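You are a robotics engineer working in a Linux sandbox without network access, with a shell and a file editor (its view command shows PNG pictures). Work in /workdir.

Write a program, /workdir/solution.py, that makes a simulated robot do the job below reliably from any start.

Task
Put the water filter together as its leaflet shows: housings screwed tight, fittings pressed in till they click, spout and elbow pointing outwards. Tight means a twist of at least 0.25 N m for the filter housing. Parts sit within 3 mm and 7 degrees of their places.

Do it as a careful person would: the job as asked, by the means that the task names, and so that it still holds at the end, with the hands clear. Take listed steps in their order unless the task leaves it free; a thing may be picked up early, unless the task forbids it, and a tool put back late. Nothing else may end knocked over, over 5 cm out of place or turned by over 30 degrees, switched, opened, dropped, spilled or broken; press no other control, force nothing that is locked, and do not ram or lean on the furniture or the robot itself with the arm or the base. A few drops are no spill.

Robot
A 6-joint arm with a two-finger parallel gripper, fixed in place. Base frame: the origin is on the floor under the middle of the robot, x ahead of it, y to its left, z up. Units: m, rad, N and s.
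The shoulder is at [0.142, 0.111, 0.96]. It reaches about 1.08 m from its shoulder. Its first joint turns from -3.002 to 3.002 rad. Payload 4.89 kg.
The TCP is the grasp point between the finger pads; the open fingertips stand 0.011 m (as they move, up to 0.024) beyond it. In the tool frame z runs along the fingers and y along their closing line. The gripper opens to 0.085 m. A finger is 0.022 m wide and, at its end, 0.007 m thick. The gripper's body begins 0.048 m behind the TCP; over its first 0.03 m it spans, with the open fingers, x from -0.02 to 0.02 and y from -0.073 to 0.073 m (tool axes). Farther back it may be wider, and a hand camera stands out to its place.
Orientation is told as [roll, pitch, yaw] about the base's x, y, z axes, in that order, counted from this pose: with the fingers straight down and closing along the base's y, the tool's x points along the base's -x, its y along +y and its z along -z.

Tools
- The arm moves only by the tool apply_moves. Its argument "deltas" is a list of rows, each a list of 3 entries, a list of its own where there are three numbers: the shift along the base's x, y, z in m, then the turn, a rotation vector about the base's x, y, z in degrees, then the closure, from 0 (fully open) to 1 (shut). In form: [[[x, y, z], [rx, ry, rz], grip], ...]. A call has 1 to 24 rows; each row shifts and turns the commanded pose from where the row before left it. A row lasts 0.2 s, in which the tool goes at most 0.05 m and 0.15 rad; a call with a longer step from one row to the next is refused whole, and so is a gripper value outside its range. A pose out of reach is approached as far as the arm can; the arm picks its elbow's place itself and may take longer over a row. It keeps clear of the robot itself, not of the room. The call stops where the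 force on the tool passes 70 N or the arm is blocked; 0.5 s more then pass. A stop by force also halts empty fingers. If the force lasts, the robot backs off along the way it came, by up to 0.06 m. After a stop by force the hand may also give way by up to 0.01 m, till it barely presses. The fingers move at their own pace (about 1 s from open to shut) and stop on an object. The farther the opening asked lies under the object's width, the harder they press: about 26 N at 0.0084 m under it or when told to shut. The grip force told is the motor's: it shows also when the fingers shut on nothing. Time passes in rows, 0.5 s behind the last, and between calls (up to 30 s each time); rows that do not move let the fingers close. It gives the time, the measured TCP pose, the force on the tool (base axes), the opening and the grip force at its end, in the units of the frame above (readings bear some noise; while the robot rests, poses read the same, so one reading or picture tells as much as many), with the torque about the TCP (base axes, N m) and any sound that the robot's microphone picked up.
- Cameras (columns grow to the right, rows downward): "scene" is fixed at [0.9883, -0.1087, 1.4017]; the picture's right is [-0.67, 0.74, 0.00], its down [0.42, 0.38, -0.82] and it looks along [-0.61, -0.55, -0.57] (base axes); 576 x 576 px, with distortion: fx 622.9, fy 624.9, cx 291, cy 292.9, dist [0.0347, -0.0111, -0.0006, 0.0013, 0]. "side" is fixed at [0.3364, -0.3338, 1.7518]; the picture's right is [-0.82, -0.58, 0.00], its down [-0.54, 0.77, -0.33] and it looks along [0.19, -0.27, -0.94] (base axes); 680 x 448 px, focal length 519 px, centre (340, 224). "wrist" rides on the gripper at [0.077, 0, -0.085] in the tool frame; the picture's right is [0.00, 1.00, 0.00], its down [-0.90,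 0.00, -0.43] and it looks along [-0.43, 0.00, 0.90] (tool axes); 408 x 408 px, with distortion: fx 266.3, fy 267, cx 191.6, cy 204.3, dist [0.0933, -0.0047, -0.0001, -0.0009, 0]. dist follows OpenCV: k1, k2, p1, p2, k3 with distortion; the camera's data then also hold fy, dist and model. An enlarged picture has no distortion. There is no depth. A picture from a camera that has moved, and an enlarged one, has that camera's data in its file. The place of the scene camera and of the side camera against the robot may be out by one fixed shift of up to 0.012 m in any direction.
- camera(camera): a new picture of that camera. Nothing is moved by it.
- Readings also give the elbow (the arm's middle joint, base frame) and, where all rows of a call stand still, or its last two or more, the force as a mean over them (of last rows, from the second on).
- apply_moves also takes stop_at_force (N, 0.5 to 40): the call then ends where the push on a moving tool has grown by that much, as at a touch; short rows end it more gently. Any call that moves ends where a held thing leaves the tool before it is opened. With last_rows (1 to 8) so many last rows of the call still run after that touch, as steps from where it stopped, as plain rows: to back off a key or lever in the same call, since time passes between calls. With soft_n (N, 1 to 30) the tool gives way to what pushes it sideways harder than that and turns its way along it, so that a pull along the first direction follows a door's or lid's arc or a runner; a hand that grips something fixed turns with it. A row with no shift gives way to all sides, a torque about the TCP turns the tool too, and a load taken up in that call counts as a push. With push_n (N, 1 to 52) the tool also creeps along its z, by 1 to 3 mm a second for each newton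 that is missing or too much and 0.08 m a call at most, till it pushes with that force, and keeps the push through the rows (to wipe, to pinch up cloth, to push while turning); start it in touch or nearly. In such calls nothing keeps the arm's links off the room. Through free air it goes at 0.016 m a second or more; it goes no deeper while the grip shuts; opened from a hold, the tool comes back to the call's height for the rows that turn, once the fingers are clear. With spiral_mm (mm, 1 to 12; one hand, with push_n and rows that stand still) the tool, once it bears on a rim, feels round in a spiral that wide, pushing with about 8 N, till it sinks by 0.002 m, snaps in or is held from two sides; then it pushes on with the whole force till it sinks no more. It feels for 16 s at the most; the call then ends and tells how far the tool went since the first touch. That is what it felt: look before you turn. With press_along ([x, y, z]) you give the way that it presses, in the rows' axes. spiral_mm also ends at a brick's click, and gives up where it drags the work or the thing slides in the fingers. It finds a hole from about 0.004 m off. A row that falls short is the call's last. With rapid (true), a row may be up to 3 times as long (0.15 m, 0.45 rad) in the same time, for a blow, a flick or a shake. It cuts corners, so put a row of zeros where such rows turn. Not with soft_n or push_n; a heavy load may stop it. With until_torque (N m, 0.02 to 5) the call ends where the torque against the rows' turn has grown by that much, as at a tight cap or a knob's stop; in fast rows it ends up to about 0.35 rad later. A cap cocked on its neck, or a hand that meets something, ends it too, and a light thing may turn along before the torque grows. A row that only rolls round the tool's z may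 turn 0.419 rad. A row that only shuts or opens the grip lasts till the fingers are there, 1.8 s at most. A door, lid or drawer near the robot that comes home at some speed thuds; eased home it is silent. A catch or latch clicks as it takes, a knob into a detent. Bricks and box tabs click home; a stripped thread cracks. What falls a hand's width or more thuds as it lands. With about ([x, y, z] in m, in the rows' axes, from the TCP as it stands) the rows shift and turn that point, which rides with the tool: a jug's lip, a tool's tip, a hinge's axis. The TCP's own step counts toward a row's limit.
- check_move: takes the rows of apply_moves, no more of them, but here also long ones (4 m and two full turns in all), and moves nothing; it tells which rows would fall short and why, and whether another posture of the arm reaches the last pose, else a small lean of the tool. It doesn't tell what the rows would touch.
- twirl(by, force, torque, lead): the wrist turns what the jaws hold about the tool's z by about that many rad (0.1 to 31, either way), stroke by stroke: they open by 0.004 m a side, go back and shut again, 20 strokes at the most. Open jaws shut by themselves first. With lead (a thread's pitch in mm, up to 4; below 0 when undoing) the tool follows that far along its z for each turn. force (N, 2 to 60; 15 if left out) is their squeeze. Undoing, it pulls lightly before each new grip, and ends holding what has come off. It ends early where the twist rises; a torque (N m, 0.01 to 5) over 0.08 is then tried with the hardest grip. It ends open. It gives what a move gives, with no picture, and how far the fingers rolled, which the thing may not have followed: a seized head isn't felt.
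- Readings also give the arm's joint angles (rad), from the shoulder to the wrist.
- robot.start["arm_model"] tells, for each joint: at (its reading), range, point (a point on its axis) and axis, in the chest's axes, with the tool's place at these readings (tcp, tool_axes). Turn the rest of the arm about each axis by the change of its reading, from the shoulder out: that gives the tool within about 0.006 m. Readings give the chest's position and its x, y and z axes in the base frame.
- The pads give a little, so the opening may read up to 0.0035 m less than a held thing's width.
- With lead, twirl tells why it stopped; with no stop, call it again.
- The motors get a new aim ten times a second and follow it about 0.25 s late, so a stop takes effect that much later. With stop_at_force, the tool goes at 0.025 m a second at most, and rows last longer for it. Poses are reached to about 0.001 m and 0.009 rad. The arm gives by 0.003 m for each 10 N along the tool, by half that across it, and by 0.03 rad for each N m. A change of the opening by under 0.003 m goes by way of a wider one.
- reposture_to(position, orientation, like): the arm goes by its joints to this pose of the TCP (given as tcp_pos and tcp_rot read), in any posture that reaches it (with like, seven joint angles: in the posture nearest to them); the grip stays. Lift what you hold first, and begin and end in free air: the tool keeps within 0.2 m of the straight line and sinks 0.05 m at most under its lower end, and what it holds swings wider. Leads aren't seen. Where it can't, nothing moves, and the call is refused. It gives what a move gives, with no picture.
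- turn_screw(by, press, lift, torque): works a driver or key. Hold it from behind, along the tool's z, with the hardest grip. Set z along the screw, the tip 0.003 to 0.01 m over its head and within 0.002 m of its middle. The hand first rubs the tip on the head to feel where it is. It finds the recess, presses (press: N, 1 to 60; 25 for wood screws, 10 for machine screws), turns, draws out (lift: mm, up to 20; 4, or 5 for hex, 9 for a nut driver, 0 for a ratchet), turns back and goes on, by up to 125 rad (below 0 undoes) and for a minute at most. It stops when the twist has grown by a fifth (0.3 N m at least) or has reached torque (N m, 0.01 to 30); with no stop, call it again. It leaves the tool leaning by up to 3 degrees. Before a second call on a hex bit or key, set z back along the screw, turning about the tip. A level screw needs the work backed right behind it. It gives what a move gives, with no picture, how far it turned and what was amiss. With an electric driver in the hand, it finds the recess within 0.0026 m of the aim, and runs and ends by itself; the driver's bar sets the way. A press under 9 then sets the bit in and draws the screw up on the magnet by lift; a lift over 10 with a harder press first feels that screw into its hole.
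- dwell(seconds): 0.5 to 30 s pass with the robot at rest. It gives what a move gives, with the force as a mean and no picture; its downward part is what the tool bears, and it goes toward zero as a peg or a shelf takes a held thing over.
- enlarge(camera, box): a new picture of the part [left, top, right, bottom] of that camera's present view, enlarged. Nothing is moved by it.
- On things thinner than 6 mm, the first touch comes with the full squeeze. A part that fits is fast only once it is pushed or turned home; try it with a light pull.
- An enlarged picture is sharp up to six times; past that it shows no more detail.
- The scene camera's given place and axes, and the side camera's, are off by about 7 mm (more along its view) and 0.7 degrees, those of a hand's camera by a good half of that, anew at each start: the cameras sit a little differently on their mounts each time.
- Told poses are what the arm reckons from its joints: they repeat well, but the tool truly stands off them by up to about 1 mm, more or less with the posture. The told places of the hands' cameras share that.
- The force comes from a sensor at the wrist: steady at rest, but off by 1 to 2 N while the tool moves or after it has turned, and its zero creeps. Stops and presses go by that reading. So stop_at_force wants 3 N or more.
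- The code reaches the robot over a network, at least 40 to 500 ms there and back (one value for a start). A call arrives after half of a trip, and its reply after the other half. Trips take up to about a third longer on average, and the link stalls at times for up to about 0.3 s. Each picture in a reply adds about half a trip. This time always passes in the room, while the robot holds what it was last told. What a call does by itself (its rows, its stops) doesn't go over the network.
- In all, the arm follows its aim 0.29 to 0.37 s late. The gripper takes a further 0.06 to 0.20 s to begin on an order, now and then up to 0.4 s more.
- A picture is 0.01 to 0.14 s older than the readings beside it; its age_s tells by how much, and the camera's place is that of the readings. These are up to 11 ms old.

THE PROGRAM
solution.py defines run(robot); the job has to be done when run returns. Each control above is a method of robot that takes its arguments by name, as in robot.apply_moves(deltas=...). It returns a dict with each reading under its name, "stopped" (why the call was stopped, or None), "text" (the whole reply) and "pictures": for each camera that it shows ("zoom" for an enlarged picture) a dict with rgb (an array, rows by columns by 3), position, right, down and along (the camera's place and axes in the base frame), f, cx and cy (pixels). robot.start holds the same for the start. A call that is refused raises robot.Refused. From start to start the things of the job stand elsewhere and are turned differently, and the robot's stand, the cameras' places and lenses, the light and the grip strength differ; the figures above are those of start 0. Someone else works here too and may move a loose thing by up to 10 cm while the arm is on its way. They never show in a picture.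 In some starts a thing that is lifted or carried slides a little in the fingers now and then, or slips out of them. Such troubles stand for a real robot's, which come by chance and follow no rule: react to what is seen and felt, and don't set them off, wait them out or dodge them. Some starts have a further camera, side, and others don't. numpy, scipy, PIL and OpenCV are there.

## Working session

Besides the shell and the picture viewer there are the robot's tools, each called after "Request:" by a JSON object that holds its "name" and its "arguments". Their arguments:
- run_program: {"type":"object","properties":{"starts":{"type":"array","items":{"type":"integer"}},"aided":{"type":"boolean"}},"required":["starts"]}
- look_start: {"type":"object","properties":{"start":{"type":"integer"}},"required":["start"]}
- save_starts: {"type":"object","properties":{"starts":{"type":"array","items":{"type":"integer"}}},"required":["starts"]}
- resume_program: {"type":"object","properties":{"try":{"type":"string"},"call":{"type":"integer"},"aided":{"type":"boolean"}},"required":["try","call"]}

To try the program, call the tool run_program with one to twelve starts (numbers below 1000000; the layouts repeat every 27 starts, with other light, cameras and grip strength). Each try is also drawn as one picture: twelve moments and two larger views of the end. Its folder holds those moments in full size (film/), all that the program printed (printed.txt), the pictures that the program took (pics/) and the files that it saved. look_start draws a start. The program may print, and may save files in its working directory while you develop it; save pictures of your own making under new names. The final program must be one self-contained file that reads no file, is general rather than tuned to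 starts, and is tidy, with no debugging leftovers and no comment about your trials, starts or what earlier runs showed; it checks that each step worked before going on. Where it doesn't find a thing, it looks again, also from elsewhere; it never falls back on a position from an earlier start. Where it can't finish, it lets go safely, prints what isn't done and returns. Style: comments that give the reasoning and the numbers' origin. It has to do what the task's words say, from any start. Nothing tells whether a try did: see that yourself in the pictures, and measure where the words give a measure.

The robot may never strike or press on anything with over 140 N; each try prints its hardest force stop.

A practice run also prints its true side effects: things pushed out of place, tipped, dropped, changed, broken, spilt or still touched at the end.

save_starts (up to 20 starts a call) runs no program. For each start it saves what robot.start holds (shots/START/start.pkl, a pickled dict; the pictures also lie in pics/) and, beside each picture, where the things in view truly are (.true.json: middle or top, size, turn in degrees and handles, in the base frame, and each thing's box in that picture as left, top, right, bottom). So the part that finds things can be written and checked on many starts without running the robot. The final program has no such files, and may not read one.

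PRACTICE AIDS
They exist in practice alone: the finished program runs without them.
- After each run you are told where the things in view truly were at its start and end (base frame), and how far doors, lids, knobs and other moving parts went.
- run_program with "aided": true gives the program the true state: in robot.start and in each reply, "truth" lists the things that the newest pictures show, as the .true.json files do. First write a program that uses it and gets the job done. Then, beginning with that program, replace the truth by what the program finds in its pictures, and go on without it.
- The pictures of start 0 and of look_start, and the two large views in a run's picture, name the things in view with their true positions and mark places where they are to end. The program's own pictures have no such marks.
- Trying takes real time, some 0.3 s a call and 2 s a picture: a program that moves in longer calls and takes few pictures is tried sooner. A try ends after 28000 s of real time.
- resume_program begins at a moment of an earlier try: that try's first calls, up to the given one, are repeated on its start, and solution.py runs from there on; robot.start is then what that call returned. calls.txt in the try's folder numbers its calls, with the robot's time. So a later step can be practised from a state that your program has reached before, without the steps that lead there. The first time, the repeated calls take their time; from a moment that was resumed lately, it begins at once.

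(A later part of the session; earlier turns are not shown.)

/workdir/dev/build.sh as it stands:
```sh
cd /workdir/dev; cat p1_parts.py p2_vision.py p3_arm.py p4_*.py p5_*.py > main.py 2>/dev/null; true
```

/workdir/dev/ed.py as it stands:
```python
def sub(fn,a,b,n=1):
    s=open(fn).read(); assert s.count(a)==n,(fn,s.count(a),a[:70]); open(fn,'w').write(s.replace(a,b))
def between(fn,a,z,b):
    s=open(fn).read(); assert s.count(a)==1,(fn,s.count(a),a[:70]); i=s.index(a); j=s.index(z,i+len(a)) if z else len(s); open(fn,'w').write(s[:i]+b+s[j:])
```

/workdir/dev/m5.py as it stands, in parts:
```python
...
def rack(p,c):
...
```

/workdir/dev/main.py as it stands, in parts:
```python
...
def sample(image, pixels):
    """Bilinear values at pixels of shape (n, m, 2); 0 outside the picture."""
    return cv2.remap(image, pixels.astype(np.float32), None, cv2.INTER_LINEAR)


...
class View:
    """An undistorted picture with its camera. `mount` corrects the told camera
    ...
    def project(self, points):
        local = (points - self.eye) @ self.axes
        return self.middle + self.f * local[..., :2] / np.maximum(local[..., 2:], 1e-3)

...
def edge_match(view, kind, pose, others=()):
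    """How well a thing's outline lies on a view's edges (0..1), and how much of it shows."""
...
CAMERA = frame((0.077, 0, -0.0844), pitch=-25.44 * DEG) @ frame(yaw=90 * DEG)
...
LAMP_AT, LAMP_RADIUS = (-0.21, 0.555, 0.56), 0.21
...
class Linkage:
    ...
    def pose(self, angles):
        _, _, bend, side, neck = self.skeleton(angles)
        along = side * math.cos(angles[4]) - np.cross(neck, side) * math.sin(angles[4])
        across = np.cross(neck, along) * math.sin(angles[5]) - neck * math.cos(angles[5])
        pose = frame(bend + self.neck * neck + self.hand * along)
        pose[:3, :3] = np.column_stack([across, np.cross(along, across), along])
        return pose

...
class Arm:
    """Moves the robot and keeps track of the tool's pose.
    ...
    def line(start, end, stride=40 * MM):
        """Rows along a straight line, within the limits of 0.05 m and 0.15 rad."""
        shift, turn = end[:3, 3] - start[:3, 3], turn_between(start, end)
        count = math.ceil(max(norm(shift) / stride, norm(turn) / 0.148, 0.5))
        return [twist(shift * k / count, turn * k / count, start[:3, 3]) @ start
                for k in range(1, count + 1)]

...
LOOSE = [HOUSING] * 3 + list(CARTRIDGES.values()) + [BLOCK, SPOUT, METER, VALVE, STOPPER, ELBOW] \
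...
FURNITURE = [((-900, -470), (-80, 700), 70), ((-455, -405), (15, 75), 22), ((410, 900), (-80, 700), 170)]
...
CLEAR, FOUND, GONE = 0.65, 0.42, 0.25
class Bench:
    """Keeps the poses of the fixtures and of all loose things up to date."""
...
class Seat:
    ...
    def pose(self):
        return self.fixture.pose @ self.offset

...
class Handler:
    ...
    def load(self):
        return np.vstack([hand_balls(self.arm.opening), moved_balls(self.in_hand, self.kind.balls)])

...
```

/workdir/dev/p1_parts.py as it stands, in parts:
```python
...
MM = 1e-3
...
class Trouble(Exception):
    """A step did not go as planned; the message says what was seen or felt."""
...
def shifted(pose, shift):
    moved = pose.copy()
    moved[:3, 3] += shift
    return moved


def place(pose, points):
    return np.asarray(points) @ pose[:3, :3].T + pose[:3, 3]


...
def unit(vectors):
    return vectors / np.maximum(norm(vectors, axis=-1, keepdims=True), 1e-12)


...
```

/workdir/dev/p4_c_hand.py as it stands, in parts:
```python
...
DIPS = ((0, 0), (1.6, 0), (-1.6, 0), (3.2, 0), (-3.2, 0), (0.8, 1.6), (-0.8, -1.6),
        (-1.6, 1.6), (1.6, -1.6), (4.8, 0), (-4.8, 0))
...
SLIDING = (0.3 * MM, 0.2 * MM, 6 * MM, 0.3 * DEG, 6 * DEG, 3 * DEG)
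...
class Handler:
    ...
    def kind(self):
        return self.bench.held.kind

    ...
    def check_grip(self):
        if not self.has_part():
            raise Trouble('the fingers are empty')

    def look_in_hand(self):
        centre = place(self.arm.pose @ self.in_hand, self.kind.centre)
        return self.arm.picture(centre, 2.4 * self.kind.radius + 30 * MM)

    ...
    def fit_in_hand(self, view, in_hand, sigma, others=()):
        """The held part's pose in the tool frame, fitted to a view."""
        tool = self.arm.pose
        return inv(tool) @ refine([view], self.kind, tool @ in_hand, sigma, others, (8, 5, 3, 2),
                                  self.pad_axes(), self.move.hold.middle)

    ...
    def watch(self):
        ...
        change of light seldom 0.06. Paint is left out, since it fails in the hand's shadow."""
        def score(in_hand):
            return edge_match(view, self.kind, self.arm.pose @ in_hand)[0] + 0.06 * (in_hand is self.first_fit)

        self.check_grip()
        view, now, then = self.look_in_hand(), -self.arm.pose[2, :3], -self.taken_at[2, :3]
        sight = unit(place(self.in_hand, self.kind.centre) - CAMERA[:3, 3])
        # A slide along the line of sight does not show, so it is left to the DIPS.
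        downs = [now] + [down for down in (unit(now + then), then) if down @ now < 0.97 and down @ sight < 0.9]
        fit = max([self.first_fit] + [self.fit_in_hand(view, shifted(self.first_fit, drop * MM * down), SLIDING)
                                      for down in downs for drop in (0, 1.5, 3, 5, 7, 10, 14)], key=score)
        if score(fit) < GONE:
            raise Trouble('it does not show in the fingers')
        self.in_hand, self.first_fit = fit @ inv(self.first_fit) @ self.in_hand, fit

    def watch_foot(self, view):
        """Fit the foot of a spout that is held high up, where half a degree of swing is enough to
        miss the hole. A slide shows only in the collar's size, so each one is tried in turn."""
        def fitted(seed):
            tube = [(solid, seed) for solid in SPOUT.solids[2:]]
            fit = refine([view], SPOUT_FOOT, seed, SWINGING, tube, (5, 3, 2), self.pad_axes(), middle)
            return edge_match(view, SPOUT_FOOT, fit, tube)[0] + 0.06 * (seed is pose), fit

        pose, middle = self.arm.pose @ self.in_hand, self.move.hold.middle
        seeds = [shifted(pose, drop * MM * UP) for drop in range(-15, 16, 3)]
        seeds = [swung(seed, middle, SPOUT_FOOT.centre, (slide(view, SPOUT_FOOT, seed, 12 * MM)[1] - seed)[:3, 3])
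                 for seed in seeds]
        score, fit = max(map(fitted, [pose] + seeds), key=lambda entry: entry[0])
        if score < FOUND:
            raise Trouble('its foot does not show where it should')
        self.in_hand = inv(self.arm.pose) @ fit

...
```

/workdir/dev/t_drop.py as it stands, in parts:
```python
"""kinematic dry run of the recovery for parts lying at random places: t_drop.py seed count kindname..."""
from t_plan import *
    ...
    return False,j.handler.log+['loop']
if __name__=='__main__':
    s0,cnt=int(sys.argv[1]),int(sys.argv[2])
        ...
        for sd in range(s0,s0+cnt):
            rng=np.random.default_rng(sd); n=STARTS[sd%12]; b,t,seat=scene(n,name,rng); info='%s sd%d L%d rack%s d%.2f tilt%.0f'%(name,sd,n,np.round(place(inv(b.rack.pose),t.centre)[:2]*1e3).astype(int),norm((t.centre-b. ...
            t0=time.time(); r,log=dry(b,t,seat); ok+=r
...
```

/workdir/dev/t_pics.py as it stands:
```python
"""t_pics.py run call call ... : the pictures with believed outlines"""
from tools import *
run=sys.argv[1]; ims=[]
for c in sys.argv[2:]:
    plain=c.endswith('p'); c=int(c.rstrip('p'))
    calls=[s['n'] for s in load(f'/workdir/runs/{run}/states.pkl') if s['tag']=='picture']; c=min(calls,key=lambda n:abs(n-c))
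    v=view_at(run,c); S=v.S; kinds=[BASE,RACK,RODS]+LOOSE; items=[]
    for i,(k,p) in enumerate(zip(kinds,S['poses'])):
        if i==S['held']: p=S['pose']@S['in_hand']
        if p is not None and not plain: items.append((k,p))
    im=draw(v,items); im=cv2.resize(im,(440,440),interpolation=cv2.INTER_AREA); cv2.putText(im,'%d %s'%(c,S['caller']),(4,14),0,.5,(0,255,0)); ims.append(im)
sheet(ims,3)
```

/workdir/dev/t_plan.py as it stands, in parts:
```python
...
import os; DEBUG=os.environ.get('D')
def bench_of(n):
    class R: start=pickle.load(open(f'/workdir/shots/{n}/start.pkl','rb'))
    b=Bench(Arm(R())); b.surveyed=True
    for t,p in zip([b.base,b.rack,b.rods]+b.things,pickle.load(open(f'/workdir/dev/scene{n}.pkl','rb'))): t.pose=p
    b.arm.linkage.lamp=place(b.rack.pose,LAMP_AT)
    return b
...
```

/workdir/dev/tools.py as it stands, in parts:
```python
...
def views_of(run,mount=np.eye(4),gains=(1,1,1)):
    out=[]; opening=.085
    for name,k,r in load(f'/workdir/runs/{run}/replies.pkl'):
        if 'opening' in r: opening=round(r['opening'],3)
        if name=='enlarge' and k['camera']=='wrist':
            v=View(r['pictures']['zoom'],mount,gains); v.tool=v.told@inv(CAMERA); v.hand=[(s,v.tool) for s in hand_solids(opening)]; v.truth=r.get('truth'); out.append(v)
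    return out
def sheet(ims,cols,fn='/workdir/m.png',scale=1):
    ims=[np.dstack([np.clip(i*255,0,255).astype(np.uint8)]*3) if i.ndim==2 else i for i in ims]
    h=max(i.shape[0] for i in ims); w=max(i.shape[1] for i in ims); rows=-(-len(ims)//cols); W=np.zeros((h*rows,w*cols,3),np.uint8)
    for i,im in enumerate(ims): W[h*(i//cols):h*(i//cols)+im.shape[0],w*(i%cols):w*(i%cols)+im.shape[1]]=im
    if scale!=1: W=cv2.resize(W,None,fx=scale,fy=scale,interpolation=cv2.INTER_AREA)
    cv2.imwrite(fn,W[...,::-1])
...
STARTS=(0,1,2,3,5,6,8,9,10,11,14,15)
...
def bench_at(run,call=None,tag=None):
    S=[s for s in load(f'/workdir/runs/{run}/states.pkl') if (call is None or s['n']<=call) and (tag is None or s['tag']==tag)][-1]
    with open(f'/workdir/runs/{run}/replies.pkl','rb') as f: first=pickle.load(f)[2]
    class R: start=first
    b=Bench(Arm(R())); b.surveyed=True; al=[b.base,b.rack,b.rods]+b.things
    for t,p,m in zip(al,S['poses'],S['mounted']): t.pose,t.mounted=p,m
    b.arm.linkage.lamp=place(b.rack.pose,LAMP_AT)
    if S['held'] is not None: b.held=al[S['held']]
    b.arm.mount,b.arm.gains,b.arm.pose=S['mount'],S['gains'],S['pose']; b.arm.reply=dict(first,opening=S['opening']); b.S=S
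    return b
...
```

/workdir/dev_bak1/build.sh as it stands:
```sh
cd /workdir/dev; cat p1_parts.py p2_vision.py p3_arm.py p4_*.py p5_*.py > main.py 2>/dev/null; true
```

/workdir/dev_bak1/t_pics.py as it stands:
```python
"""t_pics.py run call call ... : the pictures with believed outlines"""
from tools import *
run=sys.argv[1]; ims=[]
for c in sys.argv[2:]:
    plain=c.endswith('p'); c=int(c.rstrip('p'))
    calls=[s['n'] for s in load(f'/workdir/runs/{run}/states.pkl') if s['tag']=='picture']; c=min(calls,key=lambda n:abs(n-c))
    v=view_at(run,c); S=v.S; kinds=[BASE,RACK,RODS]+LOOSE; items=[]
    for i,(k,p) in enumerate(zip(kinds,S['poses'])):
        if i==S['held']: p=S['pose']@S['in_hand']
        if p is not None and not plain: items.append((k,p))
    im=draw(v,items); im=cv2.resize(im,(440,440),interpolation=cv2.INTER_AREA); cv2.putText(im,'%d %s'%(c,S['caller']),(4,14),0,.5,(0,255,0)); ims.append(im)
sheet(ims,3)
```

```bash
cd /workdir/dev; cat > x.py <<'E'
from tools import *
import glob,os
out={}
for d in sorted(glob.glob('/workdir/runs/02[3-8]_start*')):
    run=os.path.basename(d); n=int(run.split('start')[1])
    try: S=[s for s in load(d+'/states.pkl') if s['tag']=='begin'][0]
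    except Exception as e: continue
    if sum(S['mounted']) or any(p is None for p in S['poses']) or len(S['poses'])!=3+len(LOOSE): continue
    first=pickle.load(open(d+'/replies.pkl','rb'))[2]; first={k:v for k,v in first.items() if k!='pictures'}
    out[n]=(first,S['poses'])
print(sorted(out)); pickle.dump(out,open('scenes.pkl','wb'))
from ed import *
between('t_plan.py',"def bench_of(n):","if __name__","""SC=pickle.load(open('/workdir/dev/scenes.pkl','rb')); STARTS=sorted(SC)
def bench_of(n):
    class R: start=SC[n][0]
    b=Bench(Arm(R()))
    for t,p in zip([b.base,b.rack,b.rods]+b.things,SC[n][1]): t.pose=p
    b.arm.linkage.lamp=place(b.rack.pose,LAMP_AT)
    return b
""")
sub('t_drop.py','STARTS[sd%12]','STARTS[sd%len(STARTS)]')
E
export OMP_NUM_THREADS=1; python x.py; (timeout 500 python t_drop.py 0 36 spout > d1.txt 2>&1 &) ; timeout 500 python t_drop.py 0 36 housing cartridge > d2.txt 2>&1; sleep 5; cat d1.txt d2.txt
```

```text
[0, 1, 2, 3, 4, 6, 7, 8, 10, 11, 12, 13, 14, 15, 16, 27, 28, 29, 30, 31, 32, 33, 34, 35, 36, 37, 38, 39, 40, 41, 42]
FAIL spout sd13 L15 rack[-243  306] d1.01 tilt92 found no way to take it 2s
FAIL housing sd12 L14 rack[59 56] d0.64 tilt90 found no way to take it 3s
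housing 35 of 36 16s
OK   cartridge sd9 L11 rack[-46 272] d0.86 tilt90 shove shove shove cart0(3) 13s
FAIL cartridge sd13 L15 rack[-140  132] d0.81 tilt90 shove found no way to take it 15s
OK   cartridge sd18 L30 rack[-306  162] d0.92 tilt90 shove cart0(1) cart1(3) 3s
OK   cartridge sd29 L41 rack[-198  260] d0.95 tilt90 shove shove cart0(3) 2s
cartridge 35 of 36 50s
```

```bash
cd /workdir/dev; export OMP_NUM_THREADS=1; sleep 45; cat d1.txt; (timeout 530 python t_drop.py 36 62 spout elbow > d1.txt 2>&1 &) ; timeout 530 python t_drop.py 36 62 housing cartridge seal bung meter stopper valve > d2.txt 2>&1; sleep 2; cat d1.txt d2.txt
```

```text
FAIL spout sd13 L15 rack[-243  306] d1.01 tilt92 found no way to take it 2s
FAIL spout sd91 L41 rack[-226  333] d1.02 tilt92 found no way to take it 1s
OK   spout sd95 L2 rack[-96 305] d0.93 tilt92 shove shove shove spou2(4) spou0(0) 6s
spout 61 of 62 227s
OK   elbow sd44 L15 rack[167  92] d0.59 tilt90 shove elbo1(3) elbo1(1) 7s
FAIL elbow sd49 L30 rack[17 42] d0.61 tilt180 shove shove shove shove shove shove shove shove loop 12s
OK   elbow sd56 L37 rack[-54 230] d0.84 tilt90 shove shove shove elbo41(4) elbo1(3) 10s
OK   elbow sd87 L37 rack[-123  235] d0.89 tilt90 shove elbo41(2) elbo1(3) elbo1(1) 11s
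FAIL elbow sd94 L1 rack[-105   47] d0.71 tilt180 elbo0(2) shove shove shove shove shove shove shove loop 6s
elbow 60 of 62 167s
OK   housing sd66 L4 rack[356 222] d0.57 tilt90 shove hous0(2) hous0(0) 8s
OK   housing sd81 L31 rack[376  61] d0.41 tilt90 shove shove shove shove shove hous0(2) hous0(0) 51s
OK   housing sd82 L32 rack[129 361] d0.76 tilt90 shove shove shove hous0(3) hous0(0) 36s
OK   housing sd89 L39 rack[379 150] d0.49 tilt90 shove shove shove shove hous2(3) hous0(0) 43s
housing 62 of 62 163s
FAIL cartridge sd36 L6 rack[-280  309] d1.00 tilt90 shove found no way to take it 15s
OK   cartridge sd39 L10 rack[-283  218] d0.97 tilt90 shove cart0(1) cart0(2) 2s
OK   cartridge sd50 L31 rack[-167  169] d0.83 tilt90 shove shove mete0(0) cart0(3) 7s
OK   cartridge sd82 L32 rack[-159  159] d0.78 tilt90 shove cart2(4) 11s
OK   cartridge sd86 L36 rack[-321  365] d0.85 tilt90 shove cart0(1) cart0(2) 9s
cartridge 61 of 62 90s
OK   seal sd51 L32 rack[157 349] d0.74 tilt0 hous0(0) shove seal0(2) 4s
OK   seal sd60 L41 rack[153 214] d0.74 tilt0 shove seal0(3) 2s
FAIL seal sd88 L38 rack[-245  352] d1.04 tilt0 found no way to take it 1s
seal 61 of 62 49s
OK   bung sd55 L36 rack[-163  158] d0.60 tilt62 shove shove bung0(3) 30s
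OK   bung sd61 L42 rack[ 10 237] d0.80 tilt90 shove shove shove bung0(1) bung0(4) 31s
```

```bash
cd /workdir/dev; export OMP_NUM_THREADS=1; cat d2.txt | tail -8; sed -n '/take inlet/,$p' ../runs/028_start32/log.txt | cut -c1-170 | head -48; echo; sed -n '18,50p' ../runs/028_start40/log.txt | cut -c1-170
```

```text
OK   cartridge sd86 L36 rack[-321  365] d0.85 tilt90 shove cart0(1) cart0(2) 9s
cartridge 61 of 62 90s
OK   seal sd51 L32 rack[157 349] d0.74 tilt0 hous0(0) shove seal0(2) 4s
OK   seal sd60 L41 rack[153 214] d0.74 tilt0 shove seal0(3) 2s
FAIL seal sd88 L38 rack[-245  352] d1.04 tilt0 found no way to take it 1s
seal 61 of 62 49s
OK   bung sd55 L36 rack[-163  158] d0.60 tilt62 shove shove bung0(3) 30s
OK   bung sd61 L42 rack[ 10 237] d0.80 tilt90 shove shove shove bung0(1) bung0(4) 31s
 542 1252 take inlet elbow cost 2.6 27,0,-105,7 lean 15,15 play 0.006 -> ('rack', '[250.2 138.5 9.4]')
 550 1273   hover [-0.5 0.0] open 41.3/41.0 settle [0.7 0.2 0.0] [-0.1 0.0 -0.7] score 0.73 err[0.0 0.7 0.5] tilt 90/89
 553 1281   watch best 0.79 slid [0.0 0.0 0.0] [0.0 -0.0 0.0] open 41.3 err[0.1 0.9 0.2] tilt 90/89
 555 1285   press 4.0 left [-0.7 -0.6 -0.2] F [-0.6 0.3 0.5] []
 562 1302 study inlet elbow True best 0.88 moved[0.0 0.6 -0.0]err[0.2 1.4 0.4] tilt 90/90
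 562 1302 take inlet elbow cost 2.7 1,270,60,0 lean 30,60 play 0.006 -> ('rack', '[0.0 0.0 6.8]')
 571 1320   hover [-0.7 1.1] open 36.0/35.5 settle [-1.0 0.6 0.1] [-0.6 -0.1 -0.6] score 0.59 err[-2.1 2.8 0.5] tilt 90/90
 575 1330   watch best 0.88 slid [-0.7 -1.4 -4.3] [-0.4 0.1 2.7] open 36.0 err[0.2 0.0 -1.4] tilt 0/1
 576 1330   sight [0.1 -0.5]
 578 1337   press 6 left [-0.6 -0.7 -0.7] F [0.1 -0.3 0.1] []
 584 1348 study inlet elbow True best 0.90 moved[0.5 0.1 0.0]err[0.4 -0.0 0.1] tilt 0/0
 584 1348 take inlet elbow cost 1.5 1,270,-15,0 lean 15,15 play 0.006 -> ('filter base', '[-110.0 -40.0 29.0]')
 592 1364   hover [0.5 0.4] open 35.5/35.5 settle [0.3 0.2 -0.0] [0.1 0.0 -0.2] score 0.79 err[0.1 1.6 -0.9] tilt 0/0
 596 1373   watch best 0.56 slid [0.8 -0.1 -2.5] [-0.1 -4.7 -1.3] open 35.5 err[-3.9 0.7 -3.9] tilt 5/1
 597 1373   sight [0.2 -0.3]
 599 1379   press 10 left [-0.2 -0.4 10.8] F [-0.7 0.3 0.6] []
 600 1381   press 14 left [-0.3 -0.4 10.2] F [-2.7 -0.2 1.0] []
 602 1383   watch best 0.61 slid [0.0 0.0 0.0] [-0.0 -0.0 0.0] open 35.5 err[-3.9 0.7 -3.6] tilt 0/6
 603 1383   sight [0.4 -0.4]
 605 1390   press 10 left [-1.4 -0.3 -2.1] F [-4.2 -1.1 2.1] []
 606 1392   press 18 left [-1.0 -0.6 -2.4] F [-3.4 -0.7 2.3] []
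 608 1394   watch best 0.58 slid [0.1 0.1 0.7] [0.1 -0.1 2.9] open 35.5 err[-3.9 0.5 -3.1] tilt 1/6
 609 1394   sight [0.6 -0.5]
 611 1399   press 10 left [-0.1 -0.1 13.4] F [0.2 -0.5 1.0] []
 613 1401   watch best 0.46 slid [0.3 0.0 -3.2] [-0.2 -1.5 -1.3] open 35.3 err[-7.1 1.5 -5.1] tilt 1/8
 614 1401   sight [0.7 -0.3]
 616 1406   press 10 left [-0.9 -0.4 7.1] F [-0.9 -0.1 -0.7] []
 617 1409   press 14 left [-2.2 -0.7 -3.7] F [-2.9 2.0 0.5] []
 618 1411   press 18 left [-1.9 -0.7 -3.9] F [-4.3 -0.3 1.9] []
 620 1414   watch best 0.45 slid [0.0 0.0 0.0] [0.0 0.0 0.0] open 35.3 err[-6.9 1.8 -5.5] tilt 0/9
 621 1414   sight [0.7 -0.2]
 623 1419   press 10 left [0.4 -0.7 9.6] F [-0.1 0.2 0.8] []
 624 1421   press 14 left [1.2 -0.6 9.4] F [0.6 0.1 1.3] []
 626 1423   watch best 0.51 slid [0.4 0.1 0.4] [-0.1 -2.2 1.5] open 35.3 err[-6.5 0.7 -5.3] tilt 2/10
 627 1423   sight [0.5 -0.5]
 629 1428   press 10 left [-0.4 -0.3 10.0] F [0.0 0.4 1.4] []
 630 1430   press 14 left [-0.9 0.1 9.2] F [-1.1 2.2 0.3] []
 632 1432   watch best 0.53 slid [0.0 0.0 0.0] [0.0 0.0 0.0] open 35.3 err[-6.1 0.9 -4.9] tilt 0/12
 633 1432   sight [0.6 -0.6]
 635 1438   press 10 left [0.6 -0.1 10.6] F [0.3 0.1 0.9] []
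 636 1440   press 14 left [1.0 -0.1 10.6] F [0.5 0.3 1.2] []
 638 1441   watch best 0.54 slid [0.0 0.0 0.0] [0.0 0.0 0.0] open 35.3 err[-6.4 1.5 -4.8] tilt 1/12
 639 1441   sight [0.6 -0.3]
 641 1447   press 10 left [-0.3 -0.6 10.6] F [0.9 0.0 1.2] []
 642 1448   press 14 left [0.2 -0.6 10.6] F [0.1 0.2 1.0] []
 644 1450   watch best 0.56 slid [0.9 -0.1 0.2] [-0.6 -4.9 -0.4] open 35.3 err[-5.5 0.9 -4.1] tilt 5/12
 645 1450   sight [0.5 -0.5]
 647 1457   press 10 left [-0.7 -1.7 1.6] F [-0.4 -0.4 0.6] []

  59   96 INIT bung [335.8 342.7 749.5]err[-1.2 -0.3 0.5] tilt 0/0
  59   96 INIT bung [464.1 769.8 749.5]err[-1.9 -0.2 0.5] tilt 0/0
  59   96 INIT bung [435.3 269.9 749.5]err[-0.7 -0.1 0.5] tilt 0/0
  59   96 INIT seal [513.0 771.8 742.8]err[-2.0 -0.2 -0.2] tilt 0/0
  59   96 INIT seal [719.1 414.0 742.8]err[-0.9 0.0 -0.2] tilt 0/0
  59   96 INIT seal [613.1 769.4 742.8]err[-1.9 0.4 -0.2] tilt 0/0
  63  108 study seal True best 0.91 moved[-0.1 0.3 -0.0]err[-1.0 0.3 -0.2] tilt 0/0
  63  108 take seal cost 1.6 0,0,0,0 lean 0,0 play 0.006 -> ('filter base', '[-88.0 27.0 28.0]')
  71  121   hover [-0.4 -0.1] open 54.4/54.5 settle [-0.1 0.3 -0.0] [0.1 -0.5 -0.3] score 0.90 err[-1.5 0.5 -1.3] tilt 1/1
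  74  127   watch best 0.81 slid [0.0 0.0 0.0] [0.0 -0.0 -0.0] open 54.4 err[-1.4 0.4 -1.4] tilt 0/1
  75  127   sight [-0.3 0.0]
  77  132   press 4 left [0.7 0.9 17.1] F [-0.1 -0.2 0.2] []
  78  134   press 8 left [0.8 0.9 16.4] F [-0.7 -1.2 -0.7] []
  80  135   watch best 0.85 slid [-0.0 -0.0 -0.1] [-1.7 1.8 -0.6] open 54.4 err[-1.3 1.0 -1.6] tilt 3/3
  81  135   sight [-0.4 0.0]
  83  141   press 4 left [0.3 -0.5 16.5] F [-0.1 0.5 0.2] []
  84  143   press 8 left [-0.1 -0.9 8.9] F [-3.2 -2.1 -1.8] []
  88  149   sight [-0.0 0.1]
  90  153   sight [-0.4 -0.1]
  93  162   sight [0.4 -0.1]
  93  162 TROUBLE in inspect it does not seem to sit right
  97  169   base best 0.79 [-0.0 -0.1] 0.0 err[-1.8 0.5 -0.0] tilt 0/0
 101  179 study seal True best 0.67 moved[0.6 2.2 -0.0]err[-0.7 2.7 -10.3] tilt 0/9
 101  179 take seal cost 2.8 0,0,0,0 lean 0,0 play 0.006 -> ('filter base', '[-88.0 27.0 28.0]')
 109  193   hover [1.2 1.3] open 54.1/54.5 settle [-0.3 0.2 0.0] [0.1 0.0 0.1] score 0.47 err[0.3 4.2 -10.2] tilt 0/9
 112  199   watch best 0.50 slid [-0.2 -0.3 1.7] [0.5 -1.8 -0.8] open 54.1 err[1.8 1.5 -8.6] tilt 2/9
 113  199   sight [-0.8 -0.1]
 113  199 TROUBLE in line_up it has slid too far in the fingers
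 116  205   watch best 0.63 slid [0.0 0.0 0.0] [0.0 -0.0 -0.0] open 54.1 err[-0.2 3.4 -9.3] tilt 0/11
 116  205 TROUBLE in line_up it has slid too far in the fingers
 124  223   base best 0.77 [-0.1 -0.4] 0.1 err[-0.9 0.2 0.0] tilt 0/0
 128  233 study seal True best 0.87 moved[-0.4 -2.5 9.5]err[-1.1 0.2 -1.7] tilt 8/8
 128  233 take seal cost 2.4 0,0,0,0 lean 8,0 play 0.006 -> ('filter base', '[-88.0 27.0 28.0]')
```

```bash
cd /workdir/dev; export OMP_NUM_THREADS=1; python t_pics.py 028_start32 571 575 592 596 602 613; grep -h -A3 "take inlet" ../runs/02[5-8]*/log.txt | grep -v "^--" | awk '/take/{t=$8" "$10} /hover/{for(i=1;i<=NF;i++) if($i=="score") s=$(i+1)} /watch/{print t,s,$0}' | sed 's/  */ /g' | cut -d' ' -f1-3,8-30 | sort | cut -c1-140
```

```text
0,0,22,4 22,22 0.83 0.80 slid [0.0 0.0 0.0] [0.0 0.0 -0.0] open 18.6 err[-0.0 -0.9 0.5] tilt 0/0
0,180,-38,7 38,38 0.69 0.48 slid [-0.2 0.0 -0.0] [-0.1 1.7 -0.8] open 18.9 err[3.4 -1.2 -0.3] tilt 2/1
1,270,-15,0 15,15 0.59 0.92 slid [0.0 0.0 0.0] [0.0 0.0 0.0] open 35.5 err[1.1 -0.3 -0.4] tilt 0/0
1,270,-15,0 15,15 0.66 0.89 slid [0.1 -0.3 0.1] [-2.3 -0.1 1.2] open 35.6 err[1.7 1.1 -0.8] tilt 3/0
1,270,-15,0 15,15 0.72 0.85 slid [-0.1 0.1 -0.2] [2.8 -0.2 -0.3] open 35.7 err[0.3 -0.7 -0.2] tilt 3/0
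1,270,-15,0 15,15 0.74 0.82 slid [-0.2 0.0 -0.2] [1.9 1.9 -0.2] open 35.7 err[0.4 -1.0 -1.0] tilt 3/0
1,270,-15,0 15,15 0.76 0.76 slid [-0.4 -0.1 -0.1] [-0.0 3.2 -0.9] open 35.7 err[0.3 -0.3 0.1] tilt 3/1
1,270,-15,0 15,15 0.77 0.68 slid [0.0 0.0 0.0] [-0.0 0.0 -0.0] open 35.7 err[-0.2 -0.6 -0.5] tilt 0/0
1,270,-15,0 15,15 0.78 0.86 slid [-0.2 0.0 -0.2] [2.0 1.9 -0.2] open 35.7 err[0.2 -1.3 -0.7] tilt 3/0
1,270,-15,0 15,15 0.78 0.87 slid [0.0 0.0 0.0] [-0.0 -0.0 -0.0] open 35.7 err[0.2 -0.8 0.0] tilt 0/1
1,270,-15,0 15,15 0.78 0.88 slid [0.1 -0.2 -0.0] [-2.7 -0.1 1.2] open 35.7 err[0.7 0.6 -0.5] tilt 3/0
1,270,-15,0 15,15 0.79 0.56 slid [0.8 -0.1 -2.5] [-0.1 -4.7 -1.3] open 35.5 err[-3.9 0.7 -3.9] tilt 5/1
1,270,-15,0 15,15 0.80 0.79 slid [-0.2 -0.1 -0.1] [-0.0 2.7 -0.4] open 35.5 err[-0.6 0.3 -0.7] tilt 3/0
1,270,-15,0 15,15 0.82 0.89 slid [0.0 0.0 0.0] [0.0 0.0 0.0] open 35.6 err[0.2 -0.3 -0.3] tilt 0/0
1,270,-15,0 15,15 0.82 0.91 slid [-0.1 0.0 -0.2] [2.0 0.0 -0.4] open 35.5 err[0.1 0.6 -0.2] tilt 2/1
1,270,-15,0 15,15 0.83 0.79 slid [0.0 0.0 0.0] [-0.0 0.0 0.0] open 35.7 err[-1.7 0.8 -0.4] tilt 0/0
1,270,-15,0 15,15 0.83 0.79 slid [0.0 0.0 0.0] [0.0 -0.0 0.0] open 35.6 err[1.4 -0.6 -0.8] tilt 0/0
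1,270,-15,0 15,15 0.83 0.82 slid [-0.3 -0.2 -0.2] [-0.3 3.5 0.1] open 35.6 err[-0.5 -1.8 0.0] tilt 3/0
1,270,-15,0 15,15 0.84 0.80 slid [0.0 0.0 0.0] [0.0 0.0 0.0] open 35.6 err[1.1 0.7 0.0] tilt 0/0
1,270,-15,0 15,15 0.84 0.89 slid [0.1 0.1 -0.2] [-0.2 -3.1 0.9] open 35.6 err[0.4 -0.2 -0.9] tilt 3/0
1,270,-15,0 15,15 0.84 0.92 slid [0.0 0.0 0.0] [-0.0 -0.0 -0.0] open 35.5 err[0.8 0.3 -0.2] tilt 0/0
1,270,-15,0 15,15 0.86 0.77 slid [-0.2 0.9 -2.8] [3.8 0.2 0.5] open 35.5 err[-0.5 -3.6 -2.5] tilt 4/1
1,270,105,4 15,15 0.42 0.76 slid [-0.2 -0.2 -0.9] [-0.5 0.5 1.0] open 35.7 err[0.7 -0.4 0.2] tilt 91/90
1,270,60,0 30,60 0.36 0.76 slid [-1.2 0.8 -5.2] [-0.9 -1.5 1.1] open 35.6 err[-0.8 -0.1 -0.6] tilt 1/2
1,270,60,0 30,60 0.50 0.82 slid [1.1 1.3 -4.6] [0.5 -0.7 3.3] open 36.1 err[1.0 1.0 -1.4] tilt 1/1
1,270,60,0 30,60 0.52 0.75 slid [-1.2 -0.0 -3.8] [-0.1 -0.8 2.9] open 35.7 err[-0.6 -1.1 -1.0] tilt 1/1
1,270,60,0 30,60 0.54 0.88 slid [0.1 1.5 -4.4] [0.3 -0.1 2.8] open 35.5 err[0.5 0.5 -1.7] tilt 0/1
1,270,60,0 30,60 0.59 0.88 slid [-0.7 -1.4 -4.3] [-0.4 0.1 2.7] open 36.0 err[0.2 0.0 -1.4] tilt 0/1
1,270,60,0 30,60 0.60 0.86 slid [-0.3 1.2 -3.7] [0.0 -0.1 1.7] open 35.6 err[1.2 0.3 -2.2] tilt 0/0
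1,270,60,0 30,60 0.62 0.82 slid [-0.8 -1.1 -4.5] [0.8 -0.6 1.8] open 36.0 err[-0.4 -0.6 -1.7] tilt 1/3
1,270,60,0 30,60 0.64 0.87 slid [-1.0 -1.2 -4.1] [-0.2 0.4 3.0] open 36.0 err[-0.5 -1.0 -0.6] tilt 0/0
1,270,60,0 30,60 0.64 0.89 slid [-0.4 -1.3 -4.1] [0.4 -0.1 2.0] open 35.5 err[-1.2 -1.2 -0.7] tilt 1/0
1,270,60,0 30,60 0.65 0.87 slid [-0.9 -1.6 -4.7] [-0.7 0.6 3.3] open 35.9 err[-1.1 -2.0 -1.5] tilt 1/0
1,270,60,0 30,60 0.66 0.77 slid [0.6 -0.4 -6.4] [-0.7 -3.1 2.8] open 35.5 err[-2.5 -0.2 -3.1] tilt 3/1
1,270,60,0 30,60 0.66 0.84 slid [-1.1 -1.2 -4.4] [-0.4 0.4 3.0] open 35.7 err[-1.5 -0.2 -1.1] tilt 0/0
1,270,60,0 30,60 0.67 0.88 slid [-0.2 -0.5 -1.7] [-0.8 0.5 1.7] open 35.5 err[-1.3 0.1 1.5] tilt 1/0
1,270,60,0 30,60 0.68 0.90 slid [-0.1 -1.0 -3.3] [2.6 -0.8 -0.2] open 35.6 err[0.0 -0.6 -1.5] tilt 3/1
1,270,90,0 0,0 0.76 0.70 slid [0.0 0.0 0.0] [0.0 -0.0 0.0] open 35.5 err[-0.5 0.9 -0.3] tilt 90/90
1,270,90,0 8,0 0.69 0.77 slid [0.0 0.0 0.0] [0.0 -0.0 0.0] open 35.5 err[-0.4 0.8 -0.1] tilt 89/88
1,90,-105,-4 15,15 0.68 0.64 slid [0.0 0.0 0.0] [-0.0 -0.0 0.0] open 35.6 err[-0.3 1.2 0.5] tilt 90/90
1,90,-105,0 15,15 0.50 0.59 slid [0.0 0.0 0.0] [-0.0 -0.0 -0.0] open 35.7 err[-0.1 1.1 -0.0] tilt 90/90
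1,90,-105,0 15,15 0.56 0.64 slid [0.0 0.0 0.0] [0.0 -0.0 0.0] open 35.6 err[1.4 -0.3 0.5] tilt 90/89
1,90,-105,0 15,15 0.56 0.72 slid [0.0 0.0 0.0] [0.0 -0.0 -0.0] open 35.6 err[1.2 0.2 0.7] tilt 90/90
1,90,-30,-4 60,30 0.64 0.87 slid [1.1 1.2 -0.8] [0.3 0.1 1.0] open 35.5 err[0.4 0.3 0.2] tilt 0/1
1,90,-60,-4 28,60 0.57 0.79 slid [0.0 -0.0 0.0] [0.0 -0.0 -0.0] open 35.7 err[0.2 -0.7 -0.2] tilt 0/4
1,90,-60,0 30,60 0.67 0.87 slid [0.1 -1.1 0.1] [1.0 0.1 -3.0] open 35.5 err[0.6 -0.0 -0.2] tilt 1/0
1,90,-60,0 30,60 0.68 0.75 slid [0.3 -1.0 0.4] [0.1 0.1 -3.5] open 35.7 err[0.9 -0.3 0.1] tilt 0/0
1,90,-60,0 30,60 0.72 0.61 slid [-0.4 0.2 0.8] [0.5 0.1 3.3] open 35.6 err[-0.1 -2.9 0.5] tilt 1/2
1,90,-60,0 30,60 0.75 0.75 slid [1.1 0.6 0.3] [-0.0 0.6 -4.1] open 35.7 err[0.8 0.3 0.6] tilt 0/1
1,90,-60,0 30,60 0.76 0.83 slid [0.0 0.0 0.0] [0.0 0.0 0.0] open 35.6 err[0.1 0.7 -0.4] tilt 0/1
1,90,-60,0 30,60 0.78 0.77 slid [0.0 0.0 0.0] [0.0 -0.0 -0.0] open 35.7 err[-1.0 -1.0 -0.0] tilt 0/0
1,90,-60,0 30,60 0.79 0.80 slid [-0.3 -0.1 0.2] [-0.5 0.7 0.5] open 35.7 err[-0.1 -0.9 0.3] tilt 1/1
1,90,-60,0 30,60 0.81 0.84 slid [0.0 0.0 0.0] [0.0 -0.0 -0.0] open 35.7 err[-0.9 -1.5 0.9] tilt 0/1
1,90,-60,0 30,60 0.82 0.82 slid [0.3 -0.6 0.1] [2.7 0.1 -3.4] open 35.7 err[-0.1 -0.8 0.8] tilt 3/0
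1,90,-60,0 30,60 0.82 0.85 slid [-0.1 -1.1 0.2] [0.5 -0.1 -3.9] open 35.7 err[-0.2 -0.6 0.3] tilt 1/0
1,90,-90,0 0,0 0.71 0.76 slid [0.0 -0.0 0.0] [0.0 0.0 0.0] open 35.7 err[0.4 -1.2 0.1] tilt 90/90
1,90,-90,10 0,0 0.33 0.78 slid [0.0 0.0 0.0] [0.0 0.0 0.0] open 35.1 err[1.0 -1.0 -0.2] tilt 90/90
1,90,-90,4 0,0 0.61 0.71 slid [0.0 0.0 0.0] [-0.0 0.0 0.0] open 35.6 err[0.5 -1.4 0.3] tilt 90/90
1,90,22,-7 22,22 0.78 0.80 slid [0.0 0.0 0.0] [0.0 -0.0 0.0] open 35.6 err[1.9 0.2 0.0] tilt 0/1
1,90,30,-7 30,30 0.53 0.82 slid [-0.1 0.1 -0.6] [-0.0 0.8 -1.4] open 35.1 err[0.2 0.1 -0.8] tilt 1/0
1,90,30,-7 30,30 0.59 0.87 slid [0.1 -0.1 -0.7] [0.2 0.0 -1.5] open 35.3 err[0.7 -0.4 -0.9] tilt 0/0
1,90,30,-7 30,30 0.79 0.82 slid [0.0 0.0 0.0] [0.0 0.0 0.0] open 35.3 err[-0.3 1.5 0.5] tilt 0/0
11,0,90,4 0,0 0.40 0.69 slid [0.0 -0.0 0.0] [-0.0 0.0 0.0] open 37.0 err[0.0 -1.6 0.9] tilt 90/89
13,0,90,4 0,0 0.74 0.73 slid [0.0 0.2 -0.5] [1.0 -0.5 0.1] open 36.8 err[-0.8 -0.6 0.3] tilt 91/90
14,0,90,7 0,0 0.40 0.85 slid [0.1 0.3 -0.6] [1.3 -0.5 -0.0] open 37.6 err[-0.1 -1.1 -0.2] tilt 91/90
27,0,-105,7 15,15 0.73 0.79 slid [0.0 0.0 0.0] [0.0 -0.0 0.0] open 41.3 err[0.1 0.9 0.2] tilt 90/89
27,0,-90,0 0,0 0.46 0.79 slid [0.0 0.0 0.0] [0.0 0.0 -0.0] open 40.6 err[0.9 0.0 -0.3] tilt 90/90
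27,0,-90,4 0,0 0.26 0.86 slid [-0.1 -0.2 -0.6] [-0.7 0.6 -0.3] open 41.0 err[-0.5 -0.6 -0.5] tilt 90/89
28,0,-90,4 0,0 0.70 0.80 slid [0.0 0.0 0.0] [0.0 -0.0 -0.0] open 41.2 err[-0.5 0.1 0.9] tilt 90/90
40,0,-90,4 0,0 0.40 0.71 slid [0.0 0.0 0.0] [0.0 0.0 -0.0] open 36.8 err[-0.8 -2.4 0.8] tilt 90/90
42,0,-90,4 0,0 0.74 0.75 slid [0.0 0.0 0.0] [-0.0 0.0 -0.0] open 36.7 err[-1.5 0.2 -0.5] tilt 90/90
45,0,-90,0 0,0 0.35 0.83 slid [-0.4 -0.1 -0.9] [0.7 2.5 -1.4] open 39.5 err[0.7 0.0 -0.5] tilt 92/90
47,0,-75,7 15,15 0.57 0.89 slid [0.0 0.0 0.0] [-0.0 -0.0 0.0] open 42.1 err[-1.9 -1.3 0.5] tilt 90/89
```

View /workdir/m.png

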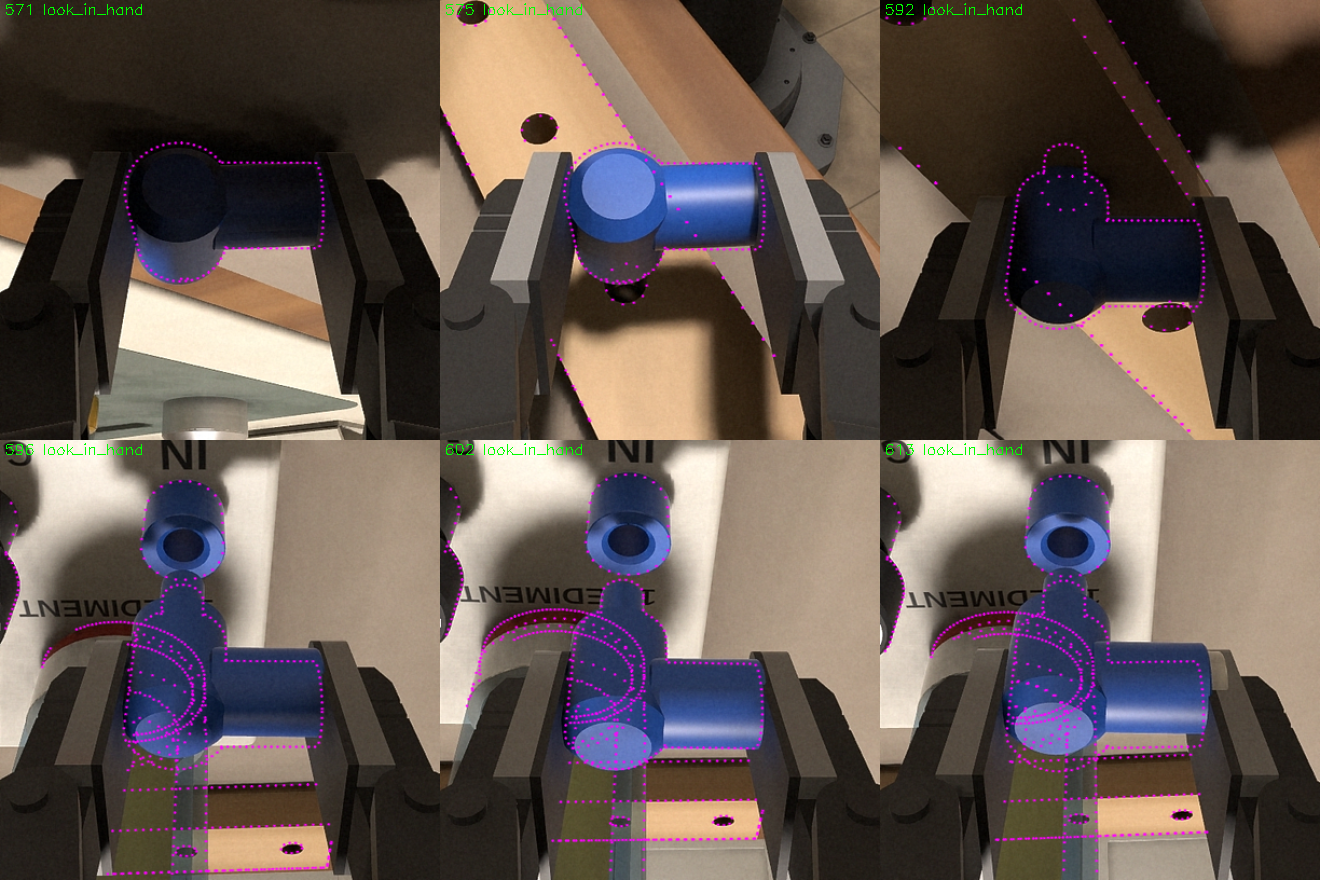

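```bash
cd /workdir/dev; export OMP_NUM_THREADS=1; cat > x.py <<'E'
from ed import *
between('p4_c_hand.py',"""        def score(in_hand):
            return edge_match(view, self.kind, self.arm.pose @ in_hand)[0] + 0.06""","    def watch_foot","""        def score(in_hand):
            return edge_match(view, self.kind, self.arm.pose @ in_hand)[0]

        self.check_grip()
        view, now, then = self.look_in_hand(), -self.arm.pose[2, :3], -self.taken_at[2, :3]
        sight = unit(place(self.in_hand, self.kind.centre) - CAMERA[:3, 3])
        # A slide along the line of sight does not show, so it is left to the DIPS.
        downs = [now] + [down for down in (unit(now + then), then) if down @ now < 0.97 and down @ sight < 0.9]
        fit = max((self.fit_in_hand(view, shifted(self.first_fit, drop * MM * down), SLIDING)
                   for down in downs for drop in (0, 1.5, 3, 5, 7, 10, 14)), key=score)
        unmoved = max(score(self.first_fit), score(self.in_hand)) + 0.06
        if max(score(fit), unmoved) < GONE:
            raise Trouble('it does not show in the fingers')
        if score(fit) > unmoved:
            self.in_hand, self.first_fit = fit @ inv(self.first_fit) @ self.in_hand, fit

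""")
E
python x.py; sh build.sh; cat > x.py <<'E'
from tools import *
ims=[]
for run in ('028_start42','028_start41','028_start36','028_start33'):
    first=pickle.load(open(f'/workdir/runs/{run}/replies.pkl','rb'))[2]; b=bench_at(run,70)
    v=View(first['pictures']['scene'])
    x,y=np.meshgrid(np.arange(-.8,.8,.0024),np.arange(.55,-.25,-.0024)); P=place(b.rack.pose,np.dstack([x,y,0*x]))
    im=sample(v.rgb,v.project(P)).copy()
    px=lambda x,y:(int((x/1e3+.8)/.0024),int((.55-y/1e3)/.0024))
    for (x0,x1),(y0,y1),_ in FURNITURE: cv2.rectangle(im,px(x0,y0),px(x1,y1),(255,0,255))
    for gx in range(-700,800,100): cv2.putText(im,str(gx),px(gx-20,-220),0,.3,(255,255,0)); cv2.line(im,px(gx,-180),px(gx,-195),(255,255,0))
    for gy in range(-100,500,100): cv2.putText(im,str(gy),px(-795,gy),0,.3,(255,255,0))
    ims.append(im)
sheet(ims,2)
E
python x.py
```

```text
(no output)
```

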